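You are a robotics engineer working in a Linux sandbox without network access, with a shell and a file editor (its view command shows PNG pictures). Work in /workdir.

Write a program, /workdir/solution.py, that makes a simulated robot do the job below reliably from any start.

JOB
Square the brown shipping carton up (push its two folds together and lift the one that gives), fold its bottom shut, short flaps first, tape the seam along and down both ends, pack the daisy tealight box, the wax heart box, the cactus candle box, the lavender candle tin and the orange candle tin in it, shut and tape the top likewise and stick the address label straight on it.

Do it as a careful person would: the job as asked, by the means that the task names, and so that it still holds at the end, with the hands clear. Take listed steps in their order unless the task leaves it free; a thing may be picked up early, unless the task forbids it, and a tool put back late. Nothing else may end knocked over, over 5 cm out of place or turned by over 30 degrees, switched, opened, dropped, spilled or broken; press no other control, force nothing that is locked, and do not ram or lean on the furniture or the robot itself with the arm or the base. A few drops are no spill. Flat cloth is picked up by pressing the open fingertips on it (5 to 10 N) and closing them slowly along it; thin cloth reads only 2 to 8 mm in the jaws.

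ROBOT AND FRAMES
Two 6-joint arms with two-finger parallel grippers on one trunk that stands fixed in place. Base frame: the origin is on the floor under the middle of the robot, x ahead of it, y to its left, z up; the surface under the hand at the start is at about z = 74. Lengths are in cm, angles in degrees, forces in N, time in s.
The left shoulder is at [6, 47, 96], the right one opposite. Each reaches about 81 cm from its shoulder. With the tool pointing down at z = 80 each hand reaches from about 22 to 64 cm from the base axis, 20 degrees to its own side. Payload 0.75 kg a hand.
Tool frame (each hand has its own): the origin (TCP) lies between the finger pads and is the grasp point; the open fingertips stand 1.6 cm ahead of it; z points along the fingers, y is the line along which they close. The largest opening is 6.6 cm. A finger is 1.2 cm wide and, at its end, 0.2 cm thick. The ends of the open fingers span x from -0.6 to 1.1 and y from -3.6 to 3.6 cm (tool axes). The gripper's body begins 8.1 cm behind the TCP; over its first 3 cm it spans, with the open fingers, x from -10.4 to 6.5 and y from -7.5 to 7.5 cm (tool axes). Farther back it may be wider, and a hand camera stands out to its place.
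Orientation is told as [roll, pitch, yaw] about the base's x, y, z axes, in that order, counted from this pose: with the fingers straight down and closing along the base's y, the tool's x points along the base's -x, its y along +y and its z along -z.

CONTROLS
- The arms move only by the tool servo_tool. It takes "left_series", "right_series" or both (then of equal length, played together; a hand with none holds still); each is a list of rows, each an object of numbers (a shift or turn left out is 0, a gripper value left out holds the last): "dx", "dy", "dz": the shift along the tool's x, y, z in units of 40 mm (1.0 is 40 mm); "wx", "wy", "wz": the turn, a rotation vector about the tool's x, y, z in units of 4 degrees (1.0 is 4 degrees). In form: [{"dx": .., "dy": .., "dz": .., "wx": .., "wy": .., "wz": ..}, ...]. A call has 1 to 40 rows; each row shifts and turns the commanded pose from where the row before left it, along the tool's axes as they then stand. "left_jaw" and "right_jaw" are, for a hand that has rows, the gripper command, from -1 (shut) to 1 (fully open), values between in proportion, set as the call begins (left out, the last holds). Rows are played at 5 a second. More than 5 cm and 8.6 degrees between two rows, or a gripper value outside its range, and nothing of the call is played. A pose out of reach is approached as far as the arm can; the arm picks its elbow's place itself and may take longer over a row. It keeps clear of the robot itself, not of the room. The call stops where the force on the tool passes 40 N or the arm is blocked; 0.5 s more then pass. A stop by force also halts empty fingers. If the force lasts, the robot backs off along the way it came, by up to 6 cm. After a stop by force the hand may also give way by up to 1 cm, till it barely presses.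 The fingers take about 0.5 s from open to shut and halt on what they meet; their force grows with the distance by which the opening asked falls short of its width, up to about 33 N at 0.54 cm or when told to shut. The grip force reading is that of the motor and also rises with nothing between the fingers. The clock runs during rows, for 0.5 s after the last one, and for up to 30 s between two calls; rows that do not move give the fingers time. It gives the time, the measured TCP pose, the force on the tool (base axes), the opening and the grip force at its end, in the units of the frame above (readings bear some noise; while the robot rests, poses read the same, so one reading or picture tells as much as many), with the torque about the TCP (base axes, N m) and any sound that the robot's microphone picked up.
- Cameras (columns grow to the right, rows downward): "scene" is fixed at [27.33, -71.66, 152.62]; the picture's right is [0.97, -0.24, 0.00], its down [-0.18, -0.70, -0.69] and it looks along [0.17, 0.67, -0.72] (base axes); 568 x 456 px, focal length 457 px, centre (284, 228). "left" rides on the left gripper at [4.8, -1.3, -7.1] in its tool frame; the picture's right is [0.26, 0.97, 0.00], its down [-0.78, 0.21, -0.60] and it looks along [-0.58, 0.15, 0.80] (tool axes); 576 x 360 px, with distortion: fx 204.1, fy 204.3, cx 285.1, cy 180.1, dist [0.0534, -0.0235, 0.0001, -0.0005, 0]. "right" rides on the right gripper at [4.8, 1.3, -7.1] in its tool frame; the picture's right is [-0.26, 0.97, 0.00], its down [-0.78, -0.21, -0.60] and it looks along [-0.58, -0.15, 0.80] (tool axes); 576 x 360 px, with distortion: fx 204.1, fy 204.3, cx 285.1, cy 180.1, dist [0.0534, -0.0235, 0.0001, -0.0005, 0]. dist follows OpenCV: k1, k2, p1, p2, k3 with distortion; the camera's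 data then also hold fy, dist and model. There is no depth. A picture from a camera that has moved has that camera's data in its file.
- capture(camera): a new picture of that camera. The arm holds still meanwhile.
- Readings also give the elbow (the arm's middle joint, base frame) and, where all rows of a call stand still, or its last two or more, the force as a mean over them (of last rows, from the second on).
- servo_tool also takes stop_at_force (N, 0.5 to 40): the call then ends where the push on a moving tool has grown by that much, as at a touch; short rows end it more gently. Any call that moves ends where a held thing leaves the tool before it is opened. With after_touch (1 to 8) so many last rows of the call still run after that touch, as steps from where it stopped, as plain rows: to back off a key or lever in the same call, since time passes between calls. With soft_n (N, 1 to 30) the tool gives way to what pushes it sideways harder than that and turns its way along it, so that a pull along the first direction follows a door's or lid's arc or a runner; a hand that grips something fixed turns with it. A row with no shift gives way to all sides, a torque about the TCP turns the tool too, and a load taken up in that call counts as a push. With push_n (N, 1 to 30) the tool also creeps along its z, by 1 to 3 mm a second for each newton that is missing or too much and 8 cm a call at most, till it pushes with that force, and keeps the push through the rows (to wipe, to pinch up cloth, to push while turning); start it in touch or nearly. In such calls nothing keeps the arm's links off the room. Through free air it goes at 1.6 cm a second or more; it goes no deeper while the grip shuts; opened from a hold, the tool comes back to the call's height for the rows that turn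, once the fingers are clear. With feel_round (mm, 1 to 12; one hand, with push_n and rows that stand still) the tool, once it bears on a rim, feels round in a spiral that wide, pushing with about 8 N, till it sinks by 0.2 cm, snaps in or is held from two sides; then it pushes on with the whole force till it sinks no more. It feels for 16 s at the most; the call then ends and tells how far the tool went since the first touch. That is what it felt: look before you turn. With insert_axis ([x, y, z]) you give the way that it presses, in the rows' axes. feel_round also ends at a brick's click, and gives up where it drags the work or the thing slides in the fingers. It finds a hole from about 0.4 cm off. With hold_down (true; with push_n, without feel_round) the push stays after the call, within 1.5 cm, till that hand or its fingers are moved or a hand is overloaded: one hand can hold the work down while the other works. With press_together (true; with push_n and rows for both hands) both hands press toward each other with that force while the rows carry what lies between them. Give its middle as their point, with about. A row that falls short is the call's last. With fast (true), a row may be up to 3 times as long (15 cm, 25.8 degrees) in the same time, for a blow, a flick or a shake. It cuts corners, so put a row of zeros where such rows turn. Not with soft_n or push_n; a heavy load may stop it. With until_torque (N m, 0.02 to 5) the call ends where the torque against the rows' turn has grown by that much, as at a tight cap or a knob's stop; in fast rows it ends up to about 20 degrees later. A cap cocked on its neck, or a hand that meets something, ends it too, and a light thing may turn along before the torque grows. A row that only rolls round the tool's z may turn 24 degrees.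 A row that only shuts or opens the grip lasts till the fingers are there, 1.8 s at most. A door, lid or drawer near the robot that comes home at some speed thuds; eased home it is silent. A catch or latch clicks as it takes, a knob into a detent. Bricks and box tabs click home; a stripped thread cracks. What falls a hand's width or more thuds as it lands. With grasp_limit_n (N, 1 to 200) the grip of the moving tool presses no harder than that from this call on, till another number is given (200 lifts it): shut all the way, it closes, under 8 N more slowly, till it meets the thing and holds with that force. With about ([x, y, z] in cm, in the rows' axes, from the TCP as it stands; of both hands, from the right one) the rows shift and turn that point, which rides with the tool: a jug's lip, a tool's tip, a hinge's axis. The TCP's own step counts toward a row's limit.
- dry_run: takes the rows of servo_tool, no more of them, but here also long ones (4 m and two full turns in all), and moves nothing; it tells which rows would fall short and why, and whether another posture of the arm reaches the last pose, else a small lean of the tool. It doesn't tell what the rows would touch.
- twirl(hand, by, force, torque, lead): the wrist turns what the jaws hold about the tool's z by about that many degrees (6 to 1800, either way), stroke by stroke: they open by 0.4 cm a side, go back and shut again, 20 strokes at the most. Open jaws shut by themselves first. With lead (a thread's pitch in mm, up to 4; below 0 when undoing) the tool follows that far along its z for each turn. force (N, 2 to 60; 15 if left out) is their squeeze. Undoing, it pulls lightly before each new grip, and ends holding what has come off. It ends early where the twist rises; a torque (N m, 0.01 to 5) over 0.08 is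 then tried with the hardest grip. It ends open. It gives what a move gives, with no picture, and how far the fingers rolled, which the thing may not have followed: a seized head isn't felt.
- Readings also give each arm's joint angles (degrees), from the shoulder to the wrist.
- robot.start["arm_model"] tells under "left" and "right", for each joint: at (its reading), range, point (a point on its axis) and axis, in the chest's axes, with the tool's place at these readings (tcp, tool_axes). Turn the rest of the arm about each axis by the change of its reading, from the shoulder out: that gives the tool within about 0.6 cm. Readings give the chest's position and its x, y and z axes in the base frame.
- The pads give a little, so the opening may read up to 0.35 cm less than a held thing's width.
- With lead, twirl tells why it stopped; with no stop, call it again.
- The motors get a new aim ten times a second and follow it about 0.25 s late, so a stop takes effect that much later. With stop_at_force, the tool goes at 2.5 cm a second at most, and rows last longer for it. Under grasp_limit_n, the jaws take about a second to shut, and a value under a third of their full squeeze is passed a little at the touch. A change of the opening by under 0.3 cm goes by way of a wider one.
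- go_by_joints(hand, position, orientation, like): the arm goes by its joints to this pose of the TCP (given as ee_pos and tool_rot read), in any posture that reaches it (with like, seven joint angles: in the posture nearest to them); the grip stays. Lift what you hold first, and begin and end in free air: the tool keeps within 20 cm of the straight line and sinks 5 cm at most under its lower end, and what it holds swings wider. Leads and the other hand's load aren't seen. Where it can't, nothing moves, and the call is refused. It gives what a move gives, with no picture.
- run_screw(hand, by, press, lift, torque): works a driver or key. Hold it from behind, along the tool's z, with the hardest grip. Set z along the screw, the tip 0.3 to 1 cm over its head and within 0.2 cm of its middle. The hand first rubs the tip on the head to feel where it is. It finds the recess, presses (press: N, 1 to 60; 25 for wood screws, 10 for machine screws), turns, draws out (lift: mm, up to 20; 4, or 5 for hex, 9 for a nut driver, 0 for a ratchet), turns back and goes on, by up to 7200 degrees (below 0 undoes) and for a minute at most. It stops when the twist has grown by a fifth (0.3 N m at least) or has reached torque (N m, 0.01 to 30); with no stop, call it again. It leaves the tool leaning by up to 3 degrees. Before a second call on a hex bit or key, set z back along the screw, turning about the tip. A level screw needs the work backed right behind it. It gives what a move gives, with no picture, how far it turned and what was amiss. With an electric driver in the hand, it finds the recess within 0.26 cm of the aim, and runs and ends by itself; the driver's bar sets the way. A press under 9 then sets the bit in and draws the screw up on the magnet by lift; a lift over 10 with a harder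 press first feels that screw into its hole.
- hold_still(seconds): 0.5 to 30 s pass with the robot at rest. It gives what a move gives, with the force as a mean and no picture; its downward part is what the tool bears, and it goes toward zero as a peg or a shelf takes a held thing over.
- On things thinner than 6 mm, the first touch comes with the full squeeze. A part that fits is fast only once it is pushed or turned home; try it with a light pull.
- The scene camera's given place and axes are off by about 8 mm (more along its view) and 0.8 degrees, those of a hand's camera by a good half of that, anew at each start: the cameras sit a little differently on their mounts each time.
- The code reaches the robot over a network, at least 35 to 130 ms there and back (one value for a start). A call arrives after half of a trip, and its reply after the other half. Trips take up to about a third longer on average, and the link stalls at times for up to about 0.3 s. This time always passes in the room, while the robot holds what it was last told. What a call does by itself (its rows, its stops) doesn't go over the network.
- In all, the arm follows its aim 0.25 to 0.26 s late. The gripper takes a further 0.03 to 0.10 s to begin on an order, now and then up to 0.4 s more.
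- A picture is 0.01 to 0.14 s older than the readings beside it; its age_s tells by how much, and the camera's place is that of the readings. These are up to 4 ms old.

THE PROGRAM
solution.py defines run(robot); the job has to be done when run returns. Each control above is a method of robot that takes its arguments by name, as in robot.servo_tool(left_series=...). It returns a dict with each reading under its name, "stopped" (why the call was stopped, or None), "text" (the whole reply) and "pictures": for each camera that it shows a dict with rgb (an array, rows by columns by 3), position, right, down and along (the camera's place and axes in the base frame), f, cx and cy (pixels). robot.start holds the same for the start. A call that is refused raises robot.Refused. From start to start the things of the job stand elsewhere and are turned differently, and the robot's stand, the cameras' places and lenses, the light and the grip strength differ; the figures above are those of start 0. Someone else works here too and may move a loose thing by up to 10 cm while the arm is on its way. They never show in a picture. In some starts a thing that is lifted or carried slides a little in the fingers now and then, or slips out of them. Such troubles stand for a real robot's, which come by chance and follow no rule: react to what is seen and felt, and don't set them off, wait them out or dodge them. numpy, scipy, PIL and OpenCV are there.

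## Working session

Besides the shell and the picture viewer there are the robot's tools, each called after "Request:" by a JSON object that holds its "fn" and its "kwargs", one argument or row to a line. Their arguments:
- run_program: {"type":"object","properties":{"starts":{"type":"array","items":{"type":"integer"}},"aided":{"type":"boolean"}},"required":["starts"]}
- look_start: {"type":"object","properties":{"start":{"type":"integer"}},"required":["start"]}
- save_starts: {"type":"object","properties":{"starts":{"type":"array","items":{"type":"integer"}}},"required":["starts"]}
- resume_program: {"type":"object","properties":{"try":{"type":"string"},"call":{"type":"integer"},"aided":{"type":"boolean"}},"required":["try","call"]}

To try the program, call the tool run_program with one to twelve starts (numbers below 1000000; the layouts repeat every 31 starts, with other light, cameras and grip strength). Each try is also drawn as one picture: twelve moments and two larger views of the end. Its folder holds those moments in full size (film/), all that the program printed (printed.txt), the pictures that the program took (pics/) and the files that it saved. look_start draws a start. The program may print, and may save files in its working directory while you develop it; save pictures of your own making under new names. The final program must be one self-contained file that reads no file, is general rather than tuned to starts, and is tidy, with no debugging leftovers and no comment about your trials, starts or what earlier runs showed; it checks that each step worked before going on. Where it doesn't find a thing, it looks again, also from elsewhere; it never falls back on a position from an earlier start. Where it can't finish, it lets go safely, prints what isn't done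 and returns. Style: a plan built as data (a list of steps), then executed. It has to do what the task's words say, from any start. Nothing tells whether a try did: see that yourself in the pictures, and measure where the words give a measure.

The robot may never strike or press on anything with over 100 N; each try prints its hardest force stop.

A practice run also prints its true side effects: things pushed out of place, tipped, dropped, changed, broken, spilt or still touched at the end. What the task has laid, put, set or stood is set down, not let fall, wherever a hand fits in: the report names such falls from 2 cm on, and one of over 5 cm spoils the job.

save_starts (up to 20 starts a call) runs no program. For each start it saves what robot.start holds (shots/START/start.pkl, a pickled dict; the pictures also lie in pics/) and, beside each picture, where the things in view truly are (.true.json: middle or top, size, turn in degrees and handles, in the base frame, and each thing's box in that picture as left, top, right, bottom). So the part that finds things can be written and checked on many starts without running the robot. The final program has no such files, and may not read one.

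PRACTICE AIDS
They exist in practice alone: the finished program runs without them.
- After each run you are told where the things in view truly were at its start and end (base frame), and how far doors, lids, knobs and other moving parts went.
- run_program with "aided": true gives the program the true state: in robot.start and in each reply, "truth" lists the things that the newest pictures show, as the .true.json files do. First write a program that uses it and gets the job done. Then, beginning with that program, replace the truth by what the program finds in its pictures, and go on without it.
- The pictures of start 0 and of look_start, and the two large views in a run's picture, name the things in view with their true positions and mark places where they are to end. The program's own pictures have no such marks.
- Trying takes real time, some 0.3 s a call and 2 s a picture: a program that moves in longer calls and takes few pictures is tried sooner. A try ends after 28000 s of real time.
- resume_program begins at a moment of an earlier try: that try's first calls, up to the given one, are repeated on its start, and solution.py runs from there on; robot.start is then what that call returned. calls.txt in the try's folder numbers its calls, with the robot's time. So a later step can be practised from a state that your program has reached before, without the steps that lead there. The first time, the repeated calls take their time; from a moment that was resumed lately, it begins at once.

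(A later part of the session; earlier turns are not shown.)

```bash
cd /workdir && cat src/d_things.py src/e_vision.py
```

```text
# ---------------------------------------------------------------------------------------------------------------------
# The things of the job
# ---------------------------------------------------------------------------------------------------------------------

CARD, FLAP = 0.35, 8.5
HALF_LENGTH, HALF_WIDTH = 12.0, 8.5  # inside the carton
SHORT_HINGE, LONG_HINGE = 4.7, 5.05  # half the heights of the walls
END, TOP = HALF_LENGTH + CARD, LONG_HINGE + CARD / 2
STRAIGHT, CLOSED = (0, 0, 0, 0), (90, 90, 90, 90)
TABLE_TOP = Block(Pose((0, 0, TABLE - 50)), (200, 200, 50))
PLATFORM = Block(Pose((0, 0, 70)), (20, 70, 13.3))


@dataclass(frozen=True)
class Tint:
    """A colour: its hues, and the saturations at which it begins, is full and ends.

    Like all paints, it gives for each pixel of a view how much of that pixel it covers.
    """
    hues: tuple
    faintest: float
    full: float
    deepest: float = 1.1

    def __call__(self, view):
        fits = (((view.hue - self.hues[0]) % 360 < self.hues[1] - self.hues[0])
                & (view.saturation < self.deepest) & (view.value > 0.2))
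        return fits * np.clip((view.saturation - self.faintest) / (self.full - self.faintest), 0, 1)


@dataclass(frozen=True)
class Filled:
    """A paint together with the print and labels that it surrounds."""
    paint: object

    def __call__(self, view):
        share = np.float32(self.paint(view))
        patches = np.uint8(cv2.GaussianBlur(share, (0, 0), 0.8) > 0.55)
        groups = cv2.connectedComponents(cv2.dilate(patches, np.ones((9, 9))))[1][patches > 0]
        pixels = np.int32(np.argwhere(patches)[:, ::-1])
        for group in np.flatnonzero(np.bincount(groups) > 20):
            cv2.fillConvexPoly(share, cv2.convexHull(pixels[groups == group]), 1)
        return share


def slate(view):
    return view.bluish * np.clip((0.7 - view.value) / 0.3, 0, 1) * (view.saturation < 0.3)


def paper(view):
    share = np.clip((view.value - 0.45) / 0.4, 0, 1) * np.clip((0.3 - view.saturation) / 0.2, 0, 1)
    return cv2.morphologyEx(share, cv2.MORPH_CLOSE, np.ones((5, 5)))


CARD_BROWN = Tint((28.5, 42), 0.12, 0.31, 0.58)
TAPE_BROWN = Tint((18, 40), 0.52, 0.62)
GUN_RED = Tint((-14, 14), 0.19, 0.5)


def cuboid(length, width, height, middle=(0, 0, 0)):
    return [Block(Pose(middle), (length / 2, width / 2, height / 2))]


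def drum(radius, height, middle=(0, 0, 0)):
    half = (radius * cos(7), radius * sin(15), height / 2)
    return [Block(level(*middle, yaw), half) for yaw in range(0, 180, 30)]


@dataclass(eq=False)
class Thing:
    """A rigid thing: its painted parts and its bulk in its own frame, the yaws it may have, and where it is."""
    name: str
    parts: list
    bulk: list
    height: float
    yaws: range
    pose: Pose = None

    def blocks(self):
        return placed(self.bulk, self.pose) if self.pose else []


def box(name, size, paint):
    yaws = range(0, 90 if size[0] == size[1] else 180, 15)
    return Thing(name, [(cuboid(*size), Filled(paint))], cuboid(*size), size[2] / 2, yaws)


def tin(name, paint):
    return Thing(name, [(drum(2.5, 3.8), Filled(paint))], drum(2.7, 3.8), 1.9, range(1))


def goods():
    return [box("daisy tealight box", (9, 4.6, 2.4), Tint((43, 66), 0.12, 0.33)),
            box("wax heart box", (7.5, 5, 2.6), Tint((-48, -14), 0.08, 0.22)),
            box("cactus candle box", (5.2, 5.2, 4), Tint((95, 150), 0.09, 0.26)),
            tin("lavender candle tin", Tint((248, 290), 0.1, 0.27)),
            tin("orange candle tin", Tint((15, 38), 0.47, 0.55))]


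def tape_gun():
    """Lying, with x along the handle toward the head and the origin in the middle of the handle."""
    parts = [(cuboid(12.5, 1.8, 3.1, (0.6, 0, 0.2)), GUN_RED), (drum(3.55, 0.2, (13.05, 2.7, 2.75)), GUN_RED)]
    bulk = cuboid(14, 2.2, 4, (1, 0, 0)) + cuboid(11, 11, 5.8, (13.2, 2.55, 0)) + cuboid(8, 5, 5.8, (21, -2.2, 0))
    return Thing("tape gun", parts, bulk, 2.9, range(-60, 61, 6))


def label_feeder():
    """With the origin in the middle of the label, whose end at -x stands free."""
    body = cuboid(10.7, 11.8, 7.4, (3, 0, -3.8))
    parts = [(body, Filled(slate)), (cuboid(11.4, 7.6, 0.02), paper)]
    return Thing("label feeder", parts, body + cuboid(11.4, 7.6, 0.1), 7.5, range(-60, 61, 10))


@dataclass(eq=False)
class Carton:
    """The carton. Its x runs along the long walls, and its z along the tube toward the end that is being worked on.

    Flaps are listed in the order of their walls: +x, -x, +y, -y. Their angles count inward from straight.
    """
    pose: Pose
    skew: float = 0.0
    upper: tuple = STRAIGHT
    lower: tuple = STRAIGHT

    def wall(self, index):
        """The frame of a wall, with x outward and z along the tube."""
        side = SIDES[index % 2]
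        if index < 2:
            inner = level(side * HALF_LENGTH, 0, 0, 90 - 90 * side - self.skew)
        else:
            inner = level(side * HALF_WIDTH * sin(self.skew), side * HALF_WIDTH * cos(self.skew), 0, 90 * side)
        return self.pose @ Pose(inner(CARD / 2, 0, 0), inner.R)

    def flap(self, index, end=1):
        """The frame of a flap, at the middle of its crease, with x outward and z toward its free edge."""
        hinge = Pose((0, 0, end * (SHORT_HINGE if index < 2 else LONG_HINGE)), turn(X, 90 - 90 * end))
        return self.wall(index) @ hinge @ Pose(R=turn(Y, -(self.upper if end > 0 else self.lower)[index]))

    def blocks(self):
        widths, heights = (8.5, 8.5, 12, 12), (SHORT_HINGE, SHORT_HINGE, LONG_HINGE, LONG_HINGE)
        walls = [Block(self.wall(i), (CARD / 2, widths[i], heights[i])) for i in range(4)]
        return walls + [Block(self.flap(i, end) @ Pose((0, 0, FLAP / 2)), (CARD / 2, widths[i] - CARD, FLAP / 2))
                        for end in SIDES for i in range(4)]

    def at(self, pose, **changes):
        return replace(self, pose=pose, **changes)

    def bottom(self):
        return min(panel.pose.p[2] - np.abs(panel.pose.R[2]) @ panel.half for panel in self.blocks())

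    def resting(self, gap=0.0):
        """The same carton raised or lowered so that it is a gap above the table."""
        return self.at(self.pose.shifted((TABLE + gap - self.bottom()) * Z))


# ---------------------------------------------------------------------------------------------------------------------
# Seeing
# ---------------------------------------------------------------------------------------------------------------------

class Eye:
    """A camera, with what has been learned about how it sits on its mount and about its colour cast."""

    def __init__(self, name, arm=None):
        self.name, self.arm = name, arm
        self.mount_error = Pose()
        self.casts = []


class View:
    """One picture, white-balanced on its brightest parts."""

    def __init__(self, eye, picture, reading):
        self.eye = eye
        self.focal = vec(picture["f"], picture.get("fy", picture["f"]))
        self.centre = vec(picture["cx"], picture["cy"]) - 0.5
        self.distortion = picture.get("dist", (0, 0))[:2]
        self.mount = Pose(picture["position"], axes_along(vec(*picture["along"]), vec(*picture["down"])))
        if eye.arm:
            self.joints = np.delete(reading[f"{eye.name}_joint angles"], 2)
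            self.mount = Arm(eye.name).pose_at(self.joints).inverse() @ self.mount
        rgb = cv2.GaussianBlur(np.float32(picture["rgb"]), (0, 0), 0.7)
        some = rgb[::4, ::4].reshape(-1, 3)
        ranked = some[np.argsort(some.min(1))]
        white = np.median(ranked[int(0.86 * len(some)):int(0.96 * len(some))], 0) + 1
        eye.casts.append(white / white.mean())
        rgb /= np.median(eye.casts, 0) * max(white.mean(), 150)
        self.hue, self.saturation, self.value = cv2.split(cv2.cvtColor(rgb, cv2.COLOR_RGB2HSV))
        dark = np.float32(self.value < 0.48)
        blueness = cv2.blur((rgb[..., 2] - rgb[..., 0]) * dark, (7, 7)) / (cv2.blur(self.value * dark, (7, 7)) + 0.02)
        self.bluish = cv2.dilate(np.uint8(blueness > 0.06), np.ones((5, 5)))
        dull = np.uint8(dark * (cv2.blur(self.saturation * self.value, (3, 3)) < 0.04) * (1 - self.bluish))
        self.hidden = cv2.dilate(cv2.morphologyEx(dull, cv2.MORPH_OPEN, np.ones((4, 4))), np.ones((5, 5)))
        self.painted, self.screens = {}, []

    def past(self, screens):
        """The same view, taking what lies behind some blocks as hidden."""
        view = copy.copy(self)
        view.screens = screens
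        return view

    def in_sight(self, points):
        eye = self.pose.p
        return ~np.any([block.pierced(eye, points, 0.98) for block in self.screens], 0)

    @property
    def pose(self):
        arm = self.eye.arm
        carrier = arm.pose_at(self.joints + arm.zero_error) if arm else Pose()
        return carrier @ self.mount @ self.eye.mount_error

    def project(self, points):
        seen = self.pose.local(points)
        flat = seen[..., :2] / np.maximum(seen[..., 2:], 0.01)
        squared = np.minimum((flat ** 2).sum(-1, keepdims=True), 3.2)
        return self.centre + self.focal * flat * (1 + self.distortion[0] * squared + self.distortion[1] * squared ** 2)

    def share_of(self, paint):
        if paint not in self.painted:
            self.painted[paint] = cv2.GaussianBlur(np.float32(paint(self)), (0, 0), 0.8)
        return self.painted[paint]

    def votes(self, paint, points):
        """1 where points show in a colour, -1 where they do not, 0 where they are hidden or out of the picture."""
        share = self.share_of(paint)
        ballot = np.where(self.hidden & (share < 0.5), 0, 2 * share - 1)
        return sample(ballot, self.project(points), order=0) * self.in_sight(points)


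def sample(image, pixels, order=1, outside=0):
    return map_coordinates(image, [pixels[..., 1], pixels[..., 0]], order=order, cval=outside)


def core_of(blocks):
    """A few points spread through the inside of blocks."""
    return np.concatenate([block.pose(lattice(*((-0.8, 0, 0.8) if half > 1.7 else (0,) for half in block.half))
                                      * block.half) for block in blocks])


def search(views, parts, spots, yaws):
    """The pose, out of all spots and yaws, at which the parts of a thing show best in their colours."""
    promise = sum(view.votes(parts[0][1], spots) for view in views)
    spots = spots[(promise > 0) | (np.arange(len(spots)) == promise.argmax())]
    scores = np.zeros((len(yaws), len(spots)))
    for blocks, paint in parts:
        points = core_of(blocks)
        for view in views:
            for score, yaw in zip(scores, yaws):
                score += view.votes(paint, spots[:, None] + points @ turn(Z, yaw).T).mean(1)
    yaw, spot = np.unravel_index(scores.argmax(), scores.shape)
    return level(*spots[spot], yaws[yaw])


@functools.lru_cache(maxsize=None)
def edge_marks(half):
    """Points along the edges of a block, and the directions of these edges."""
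    points, directions = [], []
    for axis in np.flatnonzero(np.array(half) > 0.5):
        count = int(np.clip(3 * half[axis], 2, 14))
        ticks = [np.linspace(-1, 1, 2 * count + 1)[1::2] if other == axis else SIDES for other in range(3)]
        points.append(lattice(*ticks) * half)
        directions.append(np.tile(np.eye(3)[axis], (4 * count, 1)))
    return np.concatenate(points), np.concatenate(directions)


def marks_on(blocks):
    return np.concatenate([block.pose(edge_marks(block.half)[0]) for block in blocks])


class Outline:
    """The marks on the outline of some blocks in a view, each matched with the nearby edge of their colour."""

    def __init__(self, view, blocks, paint, reach):
        self.view, camera = view, view.pose
        points = marks_on(blocks)
        directions = np.concatenate([edge_marks(block.half)[1] @ block.pose.R.T for block in blocks])
        across = unit(np.cross(directions, points - camera.p))
        probes = points + vec(-0.6, -0.03, 0.03, 0.6)[:, None, None] * across
        covered = np.any([block.pierced(camera.p, probes) for block in blocks], 0)
        outward = 1.0 * (covered[1] & ~covered[2:].any(0)) - (covered[2] & ~covered[:2].any(0))
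        pixels = view.project(points)
        index = np.flatnonzero((outward != 0) & (sample(view.hidden, pixels, 0, 1) == 0) & view.in_sight(points))
        points, pixels = points[index], pixels[index]
        normals = unit((view.project(points + 0.01 * directions[index]) - pixels)[:, ::-1] * (1, -1))
        scales = ((view.project(points + 0.01 * (outward[:, None] * across)[index]) - pixels) * normals).sum(1) * 100
        normals, scales = normals * np.sign(scales)[:, None], np.abs(scales)
        steps = np.linspace(-1, 1, 41) * np.maximum(reach * scales, 3)[:, None]
        line = pixels[:, None] + steps[..., None] * normals[:, None]
        blur = (np.maximum(steps[:, -1] / 12, 1.8)[:, None] * normals)[:, None]
        drop = sample(view.share_of(paint), line - blur) - sample(view.share_of(paint), line + blur)
        drop *= sample(view.hidden, line + blur, 0, 1) == 0
        best = (drop * (1 - 0.4 * np.abs(np.linspace(-1, 1, 41)))).argmax(1)
        peak = np.maximum(drop - 0.3, 0) * (np.abs(steps - steps[np.arange(len(best)), best, None])
                                            <= np.maximum(steps[:, -1:] / 8, 3))
        found = peak.max(1, initial=0) > 0.1
        edges = (line * peak[..., None]).sum(1)[found] / peak.sum(1)[found, None]
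        self.expected = len(index)
        self.index, self.edges, self.gauge = index[found], edges, (normals / scales[:, None])[found]

    def misfit(self, marks):
        return ((self.view.project(marks[self.index]) - self.edges) * self.gauge).sum(1)


def refine(views, model, spread, reaches=(2, 1.2, 0.7, 0.5)):
    """Fit outlines to the pictures. model(x) gives painted parts; x is thought to lie within about spread of zero.

    Returns x, its remaining uncertainty, and the share of the visible outline that was found where it should be.
    """
    x, spread = np.zeros(len(spread)), vec(*spread)
    for reach in reaches:
        outlines = [[Outline(view, blocks, paint, reach) for view in views] for blocks, paint in model(x * spread)]

        def misfit(guess):
            marks = [marks_on(blocks) for blocks, _ in model(guess * spread)]
            return np.concatenate([outline.misfit(points) for part, points in zip(outlines, marks) for outline in part])

        errors = misfit(x)
        slopes = np.array([(misfit(x + 0.01 * nudge) - errors) * 100 for nudge in np.eye(len(x))]).T
        step = np.zeros(len(x))
        for tolerance in reach * vec(1, 0.6, 0.4, 0.3, 0.3):
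            weighted = slopes.T / (1 + ((errors + slopes @ step) / tolerance) ** 2) ** 2 / 0.3 ** 2
            certainty = weighted @ slopes + np.eye(len(x))
            step = -np.linalg.solve(certainty, weighted @ errors + x)
        x = x + step
    matched = (np.abs(misfit(x)) < 0.35).sum() / max(sum(outline.expected for part in outlines for outline in part), 12)
    return x * spread, np.sqrt(np.diag(np.linalg.inv(certainty))) * spread, matched


def nudged(pose, x):
    """A pose shifted on the table by x[0] and x[1] and turned by x[2]."""
    return Pose(pose.p + (x[0], x[1], 0), turn(Z, x[2]) @ pose.R)


def around(point, span, step=1.2):
    ticks = np.arange(-span, span + 0.01, step)
    return point + lattice(ticks, ticks, (0,))


def find_thing(views, thing, spots):
    """The pose of a thing that stands near one of the spots, or None."""
    rough = search(views, thing.parts, spots, thing.yaws)
    x, doubt, matched = refine(views, lambda x: [(placed(blocks, nudged(rough, x)), paint) for blocks, paint in thing.parts],
                               (2, 2, 15 * (len(thing.yaws) > 1)))
    pose = nudged(rough, x)
    votes = [np.array([view.votes(paint, pose(core_of(blocks))) for view in views]) for blocks, paint in thing.parts]
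    shown = np.mean([(part > 0).any(0).sum() / max(part.any(0).sum(), 0.6 * part.shape[1]) for part in votes])
    log('   find', thing.name[:6], pose.p[:2].round(1), round(pose.yaw), doubt, round(matched, 2), round(shown, 2))
    return pose if matched > 0.45 and doubt[:2].max() < 0.35 and shown > 0.7 else None


def find_carton(views, carton, span):
    """The carton as it shows within a span of where it is expected, with its skew and flaps, or None."""
    pose = carton.pose
    if span:
        parts = [(carton.at(Pose(R=pose.R)).blocks(), CARD_BROWN)]
        pose = search(views, parts, around(pose.p, span, 1.5), range(-30, 31, 6)) @ Pose(R=pose.R)
    loose = max(carton.upper + carton.lower) < 60

    def shaped(x):
        return carton.at(nudged(pose, x), skew=carton.skew + x[3], upper=tuple(carton.upper + x[4:])).resting()

    spread = (2, 2, 6, 10 * (loose and carton.skew < 80), *(2 if angle > 85 else 5 for angle in carton.upper))
    x, doubt, matched = refine(views, lambda x: [(shaped(x).blocks(), CARD_BROWN)], spread, (3, 2, 1.2, 0.7, 0.5))
    log('   carton', span, shaped(x).pose.p[:2].round(1), round(shaped(x).pose.yaw), round(shaped(x).skew), np.round(shaped(x).upper), doubt[:2].max().round(2), round(matched, 2))
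    return shaped(x) if matched > 0.55 and doubt[:2].max() < 0.3 and doubt[2] < 1.5 else None


def find_table_edge(view):
    """The x at which the bright table top begins."""
    ticks = np.arange(12, 42, 0.25)
    pixels = view.project(lattice(ticks, np.arange(-45, 25, 1.5), (TABLE,))).reshape(len(ticks), -1, 2)
    rise = np.clip(np.diff(sample(view.share_of(paper), pixels, outside=1), axis=0), 0, None).mean(1)
    return ticks[np.convolve(rise, np.ones(3), "same").argmax()]


def calibrate(eyes, views, carton):
    """Fit the errors of cameras and arms so that all views agree on the carton; returns it and the share matched."""
    panels = carton.at(Pose(R=carton.pose.R)).blocks()
    spread = [3, 3, 5]
    for eye in eyes:
        spread += [0.45] * 3 + [0.4] * 3 + [0.8, 0.5, 0.5, 3, 3, 3, 0.8, 0.8, 0.3] if eye.arm else [0.8, 0.8, 1.2] + [0.8] * 3

    def model(x):
        rest = x[3:]
        for eye in eyes:
            eye.mount_error, rest = Pose(rest[:3], from_rotvec(rest[3:6])), rest[6:]
            if eye.arm:
                eye.arm.zero_error, eye.arm.base_error, rest = rest[:6], rest[6:9], rest[9:]
        return [(placed(panels, nudged(Pose(carton.pose.p), x)), CARD_BROWN)]

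    x, _, matched = refine(views, model, spread, (4, 3, 2, 1.2, 0.7, 0.5))
    return carton.at(nudged(carton.pose, x)), matched
```

```bash
cd /workdir && cat src/f_job.py src/h_tape.py
```

```text
# ---------------------------------------------------------------------------------------------------------------------
# What the robot knows of the job, and how it keeps that up to date
# ---------------------------------------------------------------------------------------------------------------------

FREE_DEPTH = 39.0  # of the table, in front of the leaflet and the supplies
REST_POSTURES = lattice(range(0, 81, 10), (-28,), (112,), (0,), (70,), (0,))


class Job:
    def __init__(self, robot):
        self.body = Body(robot)
        self.left, self.right = self.body.arms
        self.scene = Eye("scene")
        self.eyes = {arm: Eye(arm.name, arm) for arm in self.body.arms}
        self.lookout = vec(*robot.start["pictures"]["scene"]["position"])
        self.edge = find_table_edge(View(self.scene, robot.start["pictures"]["scene"], robot.start))
        self.carton = None
        self.gun, self.feeder, self.goods = tape_gun(), label_feeder(), goods()
        self.held = {}   # for each hand, the thing that it holds
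        self.homes = {}  # for each thing that has been picked up, the tool pose at which it can be put back
        self.packed = []
        self.calibrated = False

    def obstacles(self, *without):
        leaflet = Pose((self.edge + FREE_DEPTH, -17, TABLE), turn(Y, 30)) @ Pose((10, 0, 20))
        fixtures = [TABLE_TOP, PLATFORM, Block(leaflet, (10, 28, 22)),
                    Block(Pose((self.edge + FREE_DEPTH + 14, -85, TABLE)), (15, 21, 22)),
                    Block(Pose((50, -95, TABLE)), (30, 22, 6))]
        without = (None, *without, *self.held.values())
        things = [thing for thing in (self.carton, *self.standing()) if thing not in without]
        return [block for block in fixtures if block not in without] + [b for thing in things for b in thing.blocks()]

    def table_spots(self):
        return lattice(np.arange(self.edge + 1, self.edge + FREE_DEPTH + 14, 1.4), np.arange(-70, 36, 1.4), (TABLE,))

    def look(self, *arms, scene=True):
        eyes = [self.scene] * scene + [self.eyes[arm] for arm in arms]
        return [View(eye, self.body.robot.capture(camera=eye.name)["pictures"][eye.name], self.body.reading)
                for eye in eyes]

    def shadow(self, arm, q, target):
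        """For a stack of joint angles, the share of a target's surroundings that the arm hides from the scene camera."""
        centres, radii = arm.hull(q, arm.hand_balls(WIDE))
        rays = unit(target + lattice(*[(-12, 0, 12)] * 2, (-4, 8)) - self.lookout)
        offsets = centres - self.lookout
        aside = (offsets ** 2).sum(-1, keepdims=True) - (offsets @ rays.T) ** 2
        return (aside < (radii[:, None] + 1) ** 2).any(1).mean(1)

    def rest(self, *arms):
        """Fold arms away, out of the scene camera's sight of the work."""
        for arm in arms:
            cost = self.shadow(arm, REST_POSTURES, vec(self.edge + 18, -12, TABLE + 4)) + REST_POSTURES[:, 0] / 1000
            if np.abs(REST_POSTURES[cost.argmin()] - arm.q).max() > 5:
                self.body.travel(arm, REST_POSTURES[cost.argmin()], self.obstacles())

    def outlooks(self, arm, target, distance):
        """Joint angles, and tool attitudes, from which the hand's camera sees a target past its fingers."""
        attitudes = ATTITUDES[ATTITUDES[:, 2, 2] < -0.45][::3]
        q, stretch = arm.solve(target - attitudes @ vec(0.28 * (10 - distance), 0, distance), attitudes)
        kept = np.flatnonzero(arm.comfort(q, stretch) > 1)
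        if len(kept):
            kept = kept[self.body.clearance(arm, q[kept], self.obstacles(), WIDE) > 4]
        return q[kept], attitudes[kept]

    def face(self, arm, target, distance=20, swerve=0):
        """Turn a hand's camera on a target, from a direction about swerve degrees off the present one."""
        for farther in (0, 6, 14, 25):
            q, attitudes = self.outlooks(arm, target, distance + farther)
            if len(q):
                cost = (np.abs(angle_between(attitudes, arm.pose.R) - swerve) / 200 + attitudes[:, 2, 2]
                        + np.abs(q - arm.q).max(1) / 600 + self.shadow(arm, q, target))
                self.body.travel(arm, q[cost.argmin()], self.obstacles())
                if arm.opening != WIDE:
                    self.body.set_jaws(arm, WIDE)
                return

    def standing(self):
        return [thing for thing in (self.gun, self.feeder, *self.goods) if thing.pose]

    def screened(self, views, thing):
        """The views, knowing that the other things may hide this one."""
        screens = [block for other in (self.carton, *self.standing()) if other is not thing for block in other.blocks()]
        return [view.past(screens) for view in views]

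    def is_gone(self, thing, views):
        """Whether one of the views shows that a thing is not where it is thought to be."""
        blocks, paint = thing.parts[0]
        return any(view.votes(paint, thing.pose(core_of(blocks))).mean() < -0.6 for view in self.screened(views, thing))

    def confirm(self, thing, arm):
        """A last look with a hand that is about to take a thing."""
        if self.is_gone(thing, self.look(arm, scene=False)):
            raise Trouble(f"the {thing.name} has been moved")

    def find(self, thing, views):
        """Bring the pose of a thing up to date; where the views do not show it, look again from elsewhere."""
        last = thing.pose
        spots = self.table_spots() + thing.height * Z
        spots = spots[gap_to(self.obstacles(TABLE_TOP, thing), spots[:, None], 0) > 0.5]
        sweep = [last.p] * 2 if last else []
        sweep += [vec(self.edge + ahead, y, TABLE) for y in ((-55, -30) if thing is self.gun else (15, -10))
                  for ahead in (12, 30)]
        for attempt, target in enumerate([*sweep, None]):
            near = np.linalg.norm(spots - last.p, axis=1) < 14 if last and attempt < 2 else slice(None)
            if pose := find_thing(self.screened(views, thing), thing, spots[near]):
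                thing.pose = pose
                return
            if target is not None:
                arm = self.left if target[1] > -5 and thing is not self.gun else self.right
                self.face(arm, target, swerve=50)
                views = self.look(arm)
        raise Trouble(f"the {thing.name} is not to be seen")

    def survey_carton(self):
        """Step back from the carton and measure it with all cameras."""
        for swerve in (0, 50, 50):
            for arm in self.body.arms:
                self.face(arm, self.carton.pose(-4 * arm.sign, 0, 0), 26, swerve)
            views = self.look(*self.body.arms)
            if carton := find_carton(views, self.carton, 0) or find_carton(views, self.carton, 15):
                self.carton = carton
                return views
        raise Trouble("the carton is not to be seen in the shape that it should have")

    def confirm_carton(self):
        """A last look, with the hands about to touch, to see that the carton is still in its place."""
        views = self.look(*self.body.arms)
        carton = find_carton(views, self.carton, 0) or find_carton(views, self.carton, 15)
        if carton and (np.linalg.norm(carton.pose.p - self.carton.pose.p) > 1.2
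                       or angle_between(carton.pose.R, self.carton.pose.R) > 5):
            self.carton = carton
            raise Trouble("the carton has been moved")


def spot_flat_carton(job):
    """Find the flat carton, its bottom flaps toward the robot, with the scene camera."""
    flat = Carton(Pose(R=turn(X, -90)), skew=88)
    views = job.look()
    spots = job.table_spots()[::2] + (flat.resting().pose.p[2] - TABLE) * Z
    rough = search(views, [(flat.blocks(), CARD_BROWN)], spots, range(48, 133, 6))
    job.carton, matched = calibrate([job.scene], views, flat.at(rough @ flat.pose))
    if matched < 0.6:
        raise Trouble("the flat carton is not to be seen")
    return views


def learn_arms(job):
    """Picture the flat carton from many sides with each hand, and learn from that where hands and cameras truly are."""
    job.rest(job.right, job.left)
    views, seen_at = spot_flat_carton(job), job.carton.pose
    for arm in job.body.arms:
        options = [job.outlooks(arm, seen_at(along, 0, 0), distance) for along in (-8, 8) for distance in (15, 24)]
        q, attitudes = (np.concatenate(column) for column in zip(*options))
        chosen = [np.abs(q[:, 5]).argmin()]
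        while len(chosen) < 7:
            chosen.append(np.min([angle_between(attitudes, attitudes[index]) + 0.3 * np.abs(q - q[index])[:, :5].sum(1)
                                  for index in chosen], 0).argmax())
        while chosen:
            chosen.sort(key=lambda index: np.abs(q[index] - arm.q).max())
            job.body.travel(arm, q[chosen.pop(0)], job.obstacles(), WIDE)
            views += job.look(arm, scene=False)
        job.rest(arm)
    spot_flat_carton(job)
    if np.linalg.norm(job.carton.pose(12, 0, 0) - seen_at(12, 0, 0)) > 0.6:
        raise Trouble("the carton has been moved")
    job.carton, matched = calibrate([job.scene, *job.eyes.values()], views, job.carton)
    job.edge = find_table_edge(views[0])
    for arm in job.body.arms:
        job.body.anchor(arm)
    log('   cal', round(matched, 2), job.edge, *(np.r_[a.zero_error, a.base_error].round(1) for a in job.body.arms))
    if matched < 0.75:
        raise Trouble("the pictures of the carton do not agree")
    job.calibrated = True


def survey_table(job):
    """Find the tape gun, the label feeder and the goods."""
    job.face(job.right, vec(job.edge + 20, -52, TABLE))
    job.find(job.gun, job.look(job.right))
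    job.rest(job.right)
    views = job.look()
    for ahead in (14, 30):
        job.face(job.left, vec(job.edge + ahead, 14, TABLE), 22, swerve=40)
        views += job.look(job.left, scene=False)
    for thing in (job.feeder, *job.goods):
        if thing not in job.packed:
            job.find(thing, views)


# ---------------------------------------------------------------------------------------------------------------------
# Taping
# ---------------------------------------------------------------------------------------------------------------------

ROLLER, ROLLER_RADIUS = vec(23.55, -3.35, 0), 1.1
GUN_WEIGHT, GUN_MIDDLE = 2.8, vec(11.5, 1.5, 0)
GUN_BALLS = np.array([(x, 0, 0, 1.7) for x in (-4.5, -2, 0.5, 3, 5.5)]
                     + [(13.2 + 3 * cos(angle), 2.55 + 3 * sin(angle), 0, 3.2) for angle in range(0, 360, 45)]
                     + [(x, y, 1.6 * side, 1.4) for side in SIDES for x, y in (ROLLER[:2], (21.5, -1.8), (19, -1.5))])
GUN_GRASP = Pose((4.5, 0, -0.7), axes_along(vec(sin(35), 0, -cos(35)), -Y))
GUN_HANG = Pose((4.7, -0.1, -0.95), axes_along(vec(sin(51), 0, -cos(51)), -Y))  # sunk until its handle meets the hand
GRIP_STIFFNESS = 0.7  # N m per degree

# Stretches of the tape's way. For each point: x and z on the carton, the way that the surface faces there, the gun's
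# lean, and the forces that press the roller on and pull it along.
UP_THE_FIRST_END = [[(-END, 0.6, -90, -58, 4, 0)],
                    [(-END, 2, -90, -60, 4, 2), (-END, 4.3, -90, -58, 4, 1.5)]]
ONTO_THE_SEAM = [[(-END, TOP + 1.2, -90, -50, 3, 2), (-11.8, TOP + 0.3, 0, -36, 0, 2.5)],
                 [(-11.6, TOP, 0, -25, 7, 2), (-8.5, TOP, 0, -20, 9, 1)],
                 [(-5.5, TOP, 0, -20, 10, 0.8)], [(-2, TOP, 0, -20, 10, 0.5)]]
ALONG_THE_SEAM = [[(1, TOP, 0, 5, 9, 0.5)], [(4, TOP, 0, 22, 9, 0.5)], [(7.5, TOP, 0, 25, 9, 0.5)],
                  [(11.3, TOP, 0, 30, 9, 0.5)]]
DOWN_THE_SECOND_END = [[(END + 0.3, TOP, 45, 40, 0, 1), (END + 0.4, 3.8, 90, 52, 0, 0), (END + 0.3, 2.6, 90, 60, 0, 0),
                        (END, 2.6, 90, 60, 7, 0)],
                       [(END, 0, 90, 60, 9, 0.5)]]
CUT = [(END, 0, 90, lean, 6, 1) for lean in (50, 42, 38, 34, 30)]


def roller_at(carton, grip, x, z, facing, lean, push=0.0, pull=0.0):
    """The waypoint at which the gun's roller bears on the carton."""
    outward, onward = carton.R @ turn(Y, facing)[:, 2], carton.R @ turn(Y, facing)[:, 0]
    axes = carton.R @ turn(Y, lean) @ np.c_[-Z, -X, Y]
    gun = Pose(carton(x, -0.4, z) + ROLLER_RADIUS * outward - axes @ ROLLER, axes)
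    tool, force = gun @ grip, pull * onward - push * outward
    moment = np.cross(gun(ROLLER) - tool.p, force) / 100
    return Press(Pose(tool.p, turn(axes[:, 2], moment @ axes[:, 2] / GRIP_STIFFNESS) @ tool.R), force + GUN_WEIGHT * Z,
                 moment + np.cross(gun(GUN_MIDDLE) - tool.p, GUN_WEIGHT * Z) / 100)


def take_gun(job):
    body, right, gun = job.body, job.right, job.gun
    hover_over(job, right, gun, (gun.pose @ GUN_GRASP).shifted(9 * Z), 5)
    grasp = gun.pose @ GUN_GRASP
    body.settle(right, grasp.shifted(4 * Z))
    job.confirm(gun, right)
    body.settle(right, grasp, 0.3)
    body.set_jaws(right, 0, 0.6)
    if not 1.7 < body.width(right) < 2.7:
        body.set_jaws(right, 5)
        raise Trouble("the hand has missed the tape gun's handle")
    job.held[right], job.homes[gun], right.opening = gun, grasp, body.width(right)
    right.load = np.c_[GUN_HANG.local(GUN_BALLS[:, :3]), GUN_BALLS[:, 3]]
    body.move(right, grasp.shifted(9 * Z))
    body.anchor(right)


def gun_in_hand(job, views):
    """The tool's pose on the gun, as the pictures show it."""
    tool = job.body.tool(job.right)

    def grip(x):
        return GUN_HANG @ Pose(x[:3], from_rotvec(x[3:]))

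    def model(x):
        return [(placed(blocks, tool @ grip(x).inverse()), paint) for blocks, paint in job.gun.parts]

    x, d, matched = refine(views, model, (0.4, 0.1, 0.4, 1, 5, 1), (1.5, 1, 0.6, 0.4))
    log('   in hand', x, d, round(matched, 2))
    return grip(x) if matched > 0.45 else GUN_HANG


def lay_tape(job, grip, stretches):
    """Roll the gun along stretches, pressing harder wherever the tape is not heard to come off the roll."""
    body, harder = job.body, 0.0
    for stretch in stretches:
        for attempt in range(4):
            points = [(*point[:4], point[4] + harder * (point[4] > 0), point[5]) for point in stretch[-bool(attempt):]]
            body.move(job.right, *(roller_at(job.carton.pose, grip, *point) for point in points), speed=3, turn_rate=15)
            dbg(job, ('tape', grip, points[-1]), False)
            if "snap" in body.heard:
                raise Trouble("the tape has parted")
            roller = grip.local(ROLLER)
            if np.linalg.norm(body.tool(job.right)(roller) - job.right.pose(roller)) > 3:
                raise Trouble("the tape gun has not followed the carton")
            if "rip" in body.heard or harder >= 6 or not stretch[-1][4]:
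                break
            harder += 2


def tape_seam(job):
    """One strip of tape: up the near end, along the seam, down the far end, and cut."""
    body, left, right = job.body, job.left, job.right
    take_gun(job)
    start = (-END - 2.5, 2, -90, -55)
    body.travel(right, roller_at(job.carton.pose, GUN_HANG, *start).pose, job.obstacles(job.gun))
    views = job.look(left, right)
    job.carton = find_carton(views, job.carton, 0) or job.carton
    pose, grip = job.carton.pose, gun_in_hand(job, views)
    body.settle(right, roller_at(pose, grip, -END - 1.5, 0.6, -90, -58).pose, 0.3)
    dbg(job, ('tape', grip, 'ready'))
    lay_tape(job, grip, UP_THE_FIRST_END)
    lay_tape(job, grip, ONTO_THE_SEAM)

    gun_lane = Block(pose @ Pose((10, 6, 30)), (40, 10, 24))
    spot = pose(4, -6.3, TOP)
    ease, q = body.ease(left, touching(spot + 1.5 * Z, Z, ATTITUDES), ATTITUDES, job.obstacles() + [gun_lane], SHUT)
    axes = ATTITUDES[(np.minimum(ease, 1) - np.abs(q - left.q).max(1) / 150).argmax()]
    log('   beside', ease.max().round(1), angle_between(axes, left.pose.R).round())
    body.move(left, left.pose.shifted(2.5 * Z))
    body.anchor(left)
    body.set_jaws(left, SHUT)
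    body.settle(left, touch(spot + 1.5 * Z, Z, axes).pose, 0.4)
    body.move(left, touch(spot, Z, axes), touch(spot, Z, axes, 16), speed=2)

    lay_tape(job, grip, ALONG_THE_SEAM)
    lay_tape(job, grip, DOWN_THE_SECOND_END)
    dbg(job, 'far wall')
    for point in CUT:
        body.move(right, roller_at(pose, grip, *point), speed=3, turn_rate=15)
        dbg(job, ('tape', grip, point), False)
        if "snap" in body.heard:
            break
    body.move(right, roller_at(pose, grip, END + 2, 0.5, 90, 38), roller_at(pose, grip, END + 2, 8, 90, 20))
    body.anchor(right)
    body.move(left, left.pose.shifted(6 * Z))
    body.anchor(left)


def put_back(job, arm):
    """Set what a hand holds down where it was picked up."""
    home = job.homes[job.held[arm]]
    job.body.travel(arm, home.shifted(9 * Z), job.obstacles())
    job.body.move(arm, home, speed=4)
    release(job, arm)


def return_gun(job):
    put_back(job, job.right)
    job.find(job.gun, job.look(job.right))


def check_tape(job):
    """See that the tape lies along the seam and on both ends."""
    views, pose = job.survey_carton(), job.carton.pose
    patches = {"seam": (Z, lattice(np.linspace(-11, 11, 12), (-1, 1), (TOP,))),
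               "near end": (-X, lattice((-END,), (-1, 1), (2, 3, 4))), "far end": (X, lattice((END,), (-1, 1), (2, 3, 4)))}
    for name, (normal, points) in patches.items():
        facing = [view for view in views if unit(pose.local(view.pose.p) - points.mean(0)) @ normal > 0.25]
        votes = sum((view.votes(TAPE_BROWN, pose(points)) for view in facing), np.zeros(len(points)))
        log('   tape on', name, len(facing), (votes > 0).mean().round(2), (votes < 0).mean().round(2))
```

```bash
cd /workdir && cat src/g_carton.py
```

```text
# ---------------------------------------------------------------------------------------------------------------------
# Handling the carton
# ---------------------------------------------------------------------------------------------------------------------

WORKING_PLACE, PACKING_PLACE = (-17, 129), (-21, 105)  # y and yaw
SET = 0.6  # creases spring back to this share of the farthest that they have been bent
OVERFOLD = 131


def square_up(job):
    """Push the two folds together and lift the right one; then fold on past square, so that the creases take a set."""
    body, left, right = job.body, job.left, job.right
    job.survey_carton()
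    carton, clutter = job.carton, job.obstacles(job.carton)
    ground = level(*carton.pose(HALF_WIDTH * sin(carton.skew) - HALF_LENGTH, 0, 0)[:2], TABLE, carton.pose.yaw)
    along, first = ground.R[:, 0], 90 - carton.skew

    def opened(angle):
        """The carton opened to an angle, and the places at its folds where the hands bear on it."""
        base = ground @ Pose(R=turn(Y, -max(angle - 90, 0)))
        middle = vec(HALF_LENGTH - HALF_WIDTH * cos(angle), 0, CARD + HALF_WIDTH * sin(angle))
        folds = {left: base(2 * HALF_LENGTH, 0, 0), right: base(2 * HALF_WIDTH * vec(-cos(angle), 0, sin(angle))) - 0.5 * Z}
        return carton.at(base @ Pose(middle, turn(X, -90)), skew=90 - angle), folds

    def place(arm, fold, axes):
        return np.where(Z, touching(fold, Z, axes), touching(fold, -arm.sign * along, axes))

    keys, attitudes = (first, 90, 110, OVERFOLD), {}
    options = {left: np.array([axes_along(-sin(lean) * along - cos(lean) * Z, side * along)
                               for lean in range(24, 46, 3) for side in SIDES]),
               right: np.array([axes_along(-Z, side * ground.R[:, 1]) for side in SIDES])}
    for arm, opening in ((left, SHUT), (right, WIDE)):
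        stages = [Stage(place(arm, folds[arm], options[arm]), options[arm], clutter + shape.blocks())
                  for shape, folds in map(opened, keys)]
        stages.insert(0, replace(stages[0], places=stages[0].places - arm.sign * along))
        attitudes[arm], e = choose_attitudes(arm, stages, opening)
        log('   ease', arm.name, round(e, 2))

    def hands(angle, squeeze, lift=0.0):
        folds = opened(angle)[1]
        inward = {right: unit(folds[left] - folds[right])}
        inward[left] = -inward[right] * (1, 1, np.clip((angle - 90) / 10, 0, 1))
        axes = {arm: attitude_at(angle, keys, attitudes[arm][1:]) for arm in body.arms}
        return {arm: Pose(place(arm, folds[arm] + squeeze * inward[arm] + lift * Z, axes[arm]), axes[arm])
                for arm in body.arms}

    def pressed(poses, force):
        """A flat carton only buckles open if its left fold is pushed at the very bottom."""
        return {left: Press(poses[left], -force * along - 5 * Z), right: Press(poses[right], force * along)}

    for arm, opening in ((left, 0), (right, WIDE)):
        body.travel(arm, hands(first, -1, 5)[arm], job.obstacles(), opening)
    job.confirm_carton()
    body.together(hands(first, -1, 5), hands(first, -1), pressed(hands(first, -0.6), 0))
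    body.together(*(pressed(hands(angle, 0), 13) for angle in (first, 12)), speed=2, dwell=2.4)
    body.together(*(pressed(hands(angle, 0), 9) for angle in (20, 28, 36)), speed=2)
    dbg(job, 'popped', False)
    if (body.lag(left) - body.lag(right)) @ along > 1.2:
        body.together(hands(first, 0.5), hands(first, -1))
        raise Trouble("the carton has stayed flat")
    body.together(*(hands(angle, 0.8) for angle in np.linspace(40, OVERFOLD, 22)), dwell=8)
    dbg(job, 'over')
    body.together(*(hands(angle, 0.5) for angle in np.linspace(OVERFOLD, 70, 14)), hands(64, -1, 0.5), hands(64, -1.5, 5))
    job.carton = opened(70)[0]
    job.survey_carton()
    if abs(job.carton.skew) > 35:
        raise Trouble("the carton has not stayed open")


def place_for(job, y, yaw):
    """A pose for the carton within reach of both hands, far enough from the table's edge."""
    farther = max(job.edge - 31, 0)
    return level(40 + farther, y, TABLE, yaw - 0.7 * farther)


def way_of(carton, goal, roll, hold, clutter):
    """The carton, squared, at the key moments of being lifted, rolled about its x, carried and set down at a goal."""
    start = replace(carton, skew=0.0).resting()
    swing = wrap(goal.yaw - start.pose.yaw)
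    end = start.at(Pose(goal.p, turn(Z, swing) @ start.pose.R @ turn(X, roll))).resting()
    aloft = []
    for share in np.linspace(0, 1, 3 + abs(roll) // 18):
        advance = min(share * (1 + abs(roll) // 180), 1)
        spot = start.pose(hold) + advance * (end.pose(hold) - start.pose(hold))
        axes = turn(Z, swing * advance) @ start.pose.R @ turn(X, roll * share)
        for gap in (2.5, 4.5, 6.5, 9) if roll else (0.3,):
            key = start.at(Pose(spot - axes @ hold, axes)).resting(gap)
            if gap_to(clutter, marks_on(key.blocks()), 0) > 1:
                break
        aloft.append(key)
    heights = vec(*(key.pose(hold)[2] for key in aloft))
    arch = np.minimum(np.maximum.accumulate(heights), np.maximum.accumulate(heights[::-1])[::-1])
    return [start, *(key.at(key.pose.shifted(rise * Z)) for key, rise in zip(aloft, arch - heights)), end]


def carry(job, goal, rolls=(0,), hold=vec(0, 0, 1.5), slants=(0, 20, -20), force=6.0):
    """Carry the carton between the hands to a goal, rolling it on the way by the handiest of the given angles.

    The open right hand steers one end wall with both fingertips; the shut left one is the pivot at the other.
    """
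    body, left, right = job.body, job.left, job.right
    clutter = job.obstacles(job.carton)

    def plan(arm, way, options, opening):
        stages = []
        for key in way:
            attitudes = options(key.pose.R)
            places = touching(key.pose(hold - arm.sign * END * X), -arm.sign * key.pose.R[:, 0], attitudes)
            stages.append(Stage(places, attitudes, clutter + key.blocks()))
        return choose_attitudes(arm, stages, opening)

    plans = []
    for way in (way_of(job.carton, goal, roll, hold, clutter) for roll in rolls):
        for line in turn(X, slants)[..., 1]:
            plans.append((way, *plan(right, way, lambda axes: astride(axes @ line, -axes[:, 0]), WIDE)))
    way, steering, _ = max(plans, key=lambda option: round(option[2], 1))
    pivoting, e = plan(left, way, lambda axes: ATTITUDES[ATTITUDES[..., 2] @ axes[:, 0] < -0.5], SHUT)
    log('   carry', goal.p[:2], [round(float(p[2]), 1) for p in plans], round(e, 1))

    def hands(index, push, gap=0.0, pose=None):
        pose = pose or way[index].pose
        return {arm: touch(pose(hold - arm.sign * (END + gap) * X), -arm.sign * pose.R[:, 0], attitudes[index], push)
                for arm, attitudes in ((left, pivoting), (right, steering))}

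    ready = hands(0, 0, 2 + 5 * abs(sin(job.carton.skew)), job.carton.pose)
    for arm, opening in ((right, WIDE), (left, SHUT)):
        body.travel(arm, ready[arm].pose, job.obstacles(), opening)
    job.confirm_carton()
    body.together(hands(0, 0), hands(0, force), speed=2.5)
    dbg(job, 'held')
    body.together(*(hands(index, force) for index in range(1, len(way))), speed=7)
    job.carton = way[-1]
    dbg(job, 'down')
    body.together(hands(-1, 0), hands(-1, 0, 2.5), speed=2.5)
    if job.carton.pose.R[2, 2] < 0:
        job.carton = Carton(job.carton.pose @ Pose(R=turn(X, 180)), 0.0, STRAIGHT, CLOSED)


def bring_to(job, place):
    """See that the carton stands square at its place, and push it there if it does not."""
    goal = place_for(job, *place)
    for attempt in range(4):
        job.survey_carton()
        if (np.linalg.norm((job.carton.pose.p - goal.p)[:2]) < 1.3 and abs(job.carton.pose.yaw - goal.yaw) < 3
                and abs(job.carton.skew) < 7 + 4 * attempt):
            return
        carry(job, goal, force=6.0 if job.goods[0].pose else 10.0)
    raise Trouble("the carton does not stay in its place")


def stand_bottom_up(job):
    if job.carton.pose.R[2, 2] < 0.5:
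        carry(job, place_for(job, *WORKING_PLACE), (90,), vec(0, 0, 0), (0, -20, 20, -40, 40))
    bring_to(job, WORKING_PLACE)


def turn_upright(job):
    if job.carton.lower != CLOSED:
        carry(job, place_for(job, *PACKING_PLACE), (180, -180), vec(0, 0, -1.5))
    bring_to(job, WORKING_PLACE)


class FlapPair:
    """Two opposite flaps, pushed by both hands at once so that the light carton stays where it is."""

    def __init__(self, job, hands, course, along=0.0):
        """hands: for each arm, (flap, opening). course: the flaps' angles with the distances from the crease."""
        self.job, self.hands, self.along = job, hands, along
        self.angles, self.radii = np.array(course, float).T
        self.way = np.sign(self.angles[-1] - self.angles[0])
        self.attitudes, self.ease = {}, AMPLE
        for arm, (flap, opening) in hands.items():
            between = Block(Pose(job.carton.pose(0, 0, 30), job.carton.wall(flap).R), (0, 22, 22))
            stages = []
            for angle in self.angles:
                point, normal = self.spot(flap, angle)
                crease = job.carton.wall(flap).R[:, 1]
                options = ATTITUDES if opening == SHUT else astride(crease, Z, range(-90, 91, 5))
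                obstacles = job.obstacles(job.carton) + self.carton_at(angle).blocks() + [between]
                grazing = np.maximum(options[..., 2] @ normal + sin(24 if self.way > 0 else 8), 0)
                stages.append(Stage(touching(point, normal, options), options, obstacles, 40 * grazing))
            self.attitudes[arm], ease = choose_attitudes(arm, stages, opening)
            self.ease = min(self.ease, ease)

    def carton_at(self, angle):
        moved = [flap for flap, _ in self.hands.values()]
        carton = self.job.carton
        return replace(carton, upper=tuple(angle if i in moved else carton.upper[i] for i in range(4)))

    def spot(self, flap, angle):
        """Where a hand pushes on a flap, and the normal there. A flap that hangs outward is raised by its edge."""
        frame = self.carton_at(angle).flap(flap)
        if self.way > 0 > angle:
            frame = frame @ Pose((0, 0, FLAP), turn(Y, angle)) @ Pose((0, 0, -FLAP))
        radius = np.interp(self.way * angle, self.way * self.angles, self.radii)
        point = frame(self.way * CARD / 2, 0, radius) + self.along * self.job.carton.pose.R[:, 0]
        return point, self.way * frame.R[:, 0]

    def waypoint(self, arm, angle, force=0.0, gap=0.0):
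        point, normal = self.spot(self.hands[arm][0], angle)
        axes = attitude_at(self.way * angle, self.way * self.angles, self.attitudes[arm])
        return touch(point + gap * normal, normal, axes, force)

    def reached(self, arm):
        """The angle to which a hand has pushed its flap."""
        hinge = self.carton_at(0).flap(self.hands[arm][0])
        x, _, z = hinge.local(self.job.body.tool(arm)(lattice((-0.35, 0.85), (0,), (FINGERTIP,)))).T
        return self.way * (self.way * atan2(-x, z) + atan2(CARD / 2, np.hypot(x, z))).max()

    def approach(self, gap=2.5):
        for arm, (_, opening) in self.hands.items():
            self.job.body.travel(arm, self.waypoint(arm, self.angles[0], gap=gap).pose, self.job.obstacles(), opening)
        self.job.confirm_carton()

    def push(self, angles, force=0.0, **options):
        paths = {arm: [self.waypoint(arm, angle, force) for angle in angles] for arm in self.hands}
        self.job.body.stroke(paths, **options)


def fold_short_flaps(job, deepest):
    """Fold the short flaps well into the carton, so that they stay about level when they are let go."""
    body = job.body
    pair = FlapPair(job, {job.left: (0, WIDE), job.right: (1, WIDE)}, [(0, 7), (45, 6.5), (90, 5.5), (deepest, 3.8)])
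    pair.approach()
    pair.push(np.linspace(0, deepest, 20))
    for force in (3, 6, 9):
        if short := [arm for arm in body.arms if pair.reached(arm) < deepest - 2]:
            body.stroke({arm: [pair.waypoint(arm, deepest, force)] for arm in short})
    body.wait(7)
    reached = [pair.reached(arm) for arm in body.arms]
    dbg(job, f'short over {pair.ease:.1f} {np.round(reached)}')
    pair.push(np.linspace(deepest, 65, 7))
    body.together({arm: arm.pose @ Pose((0, 0, -7)) for arm in body.arms})
    job.carton = replace(pair.carton_at(SET * deepest), skew=0.0)
    bring_to(job, WORKING_PLACE)
    if min(reached) < 130:
        raise Trouble("a short flap has not gone far enough down")


def fold_long_flaps(job):
    """Fold the long flaps shut, and leave the left hand holding both down with a finger on either side of the seam."""
    body, left, right, pose = job.body, job.left, job.right, job.carton.pose
    first = min(*job.carton.upper[2:], -3)
    pair = FlapPair(job, {left: (3, SHUT), right: (2, WIDE)}, [(first, 6.5), (5, 7.3), (40, 7.3), (90, 6.3)], along=4)
    pair.approach()
    pair.push(np.linspace(first, 17, 8))
    for force in (5, 9, 12, 15, 18, None):  # the flaps have to ride up over the corners of the short ones
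        angle = np.mean([pair.reached(arm) for arm in body.arms])
        dbg(job, f'long before {force}: {angle:.0f}', False)
        if angle > 28:
            break
        if force is None:
            raise Trouble("the long flaps jam on the short ones")
        pair.push([angle + 5], force, dwell=1.6)
    pair.push(np.linspace(45, 88, 7))
    pair.push([90], force=4)
    dbg(job, 'long shut')
    job.carton = replace(job.carton, upper=CLOSED)
    if max(body.lag(arm)[2] for arm in body.arms) > 1.2:
        raise Trouble("the long flaps do not lie flat")
    options = np.concatenate([astride(pose.R @ turn(Z, slant)[:, 1], Z) for slant in range(-40, 41, 10)])
    spot = pose(7.5, 0, TOP)
    ease, q = body.ease(left, touching(spot + 1.5 * Z, Z, options), options, job.obstacles(), WIDE)
    axes = options[(np.minimum(ease, 1) - np.abs(q - left.q).max(1) / 150).argmax()]
    log('   straddle', round(pair.ease, 1), ease.max().round(1), angle_between(axes, left.pose.R).round())
    body.move(left, touch(pose(7, -2.5, TOP + 0.8), Z, axes), touch(pose(7.5, -1.4, TOP + 0.8), Z, axes), speed=3.5)
    body.set_jaws(left, WIDE)
    body.move(left, touch(spot + 0.6 * Z, Z, axes), touch(spot, Z, axes, 10), speed=2)
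    body.move(right, right.pose @ Pose((0, 0, -7)))
    body.anchor(right)
    dbg(job, 'straddled')


def open_wide(job):
    """Bend the long top flaps outward, to make room for the hand."""
    course = [(angle, 6.2) for angle in (0, -30, -60, -90)]
    pair = FlapPair(job, {job.left: (3, SHUT), job.right: (2, SHUT)}, course, along=3)
    log('   splay', round(pair.ease, 1))
    pair.approach(1.8)
    for a in (0, -20, -40): pair.push([a, a - 10, a - 20]); dbg(job, f'splay {a - 20}', False)
    pair.push(np.linspace(-60, -90, 4), dwell=4)
    dbg(job, 'splayed')
    job.body.together({arm: arm.pose.shifted(9 * Z - 2 * arm.pose.R[:, 2]) for arm in job.body.arms})
    job.carton = pair.carton_at(-52)
    bring_to(job, PACKING_PLACE)
    if max(job.carton.upper[2:]) > -35:
        raise Trouble("the long flaps have sprung back up")
```

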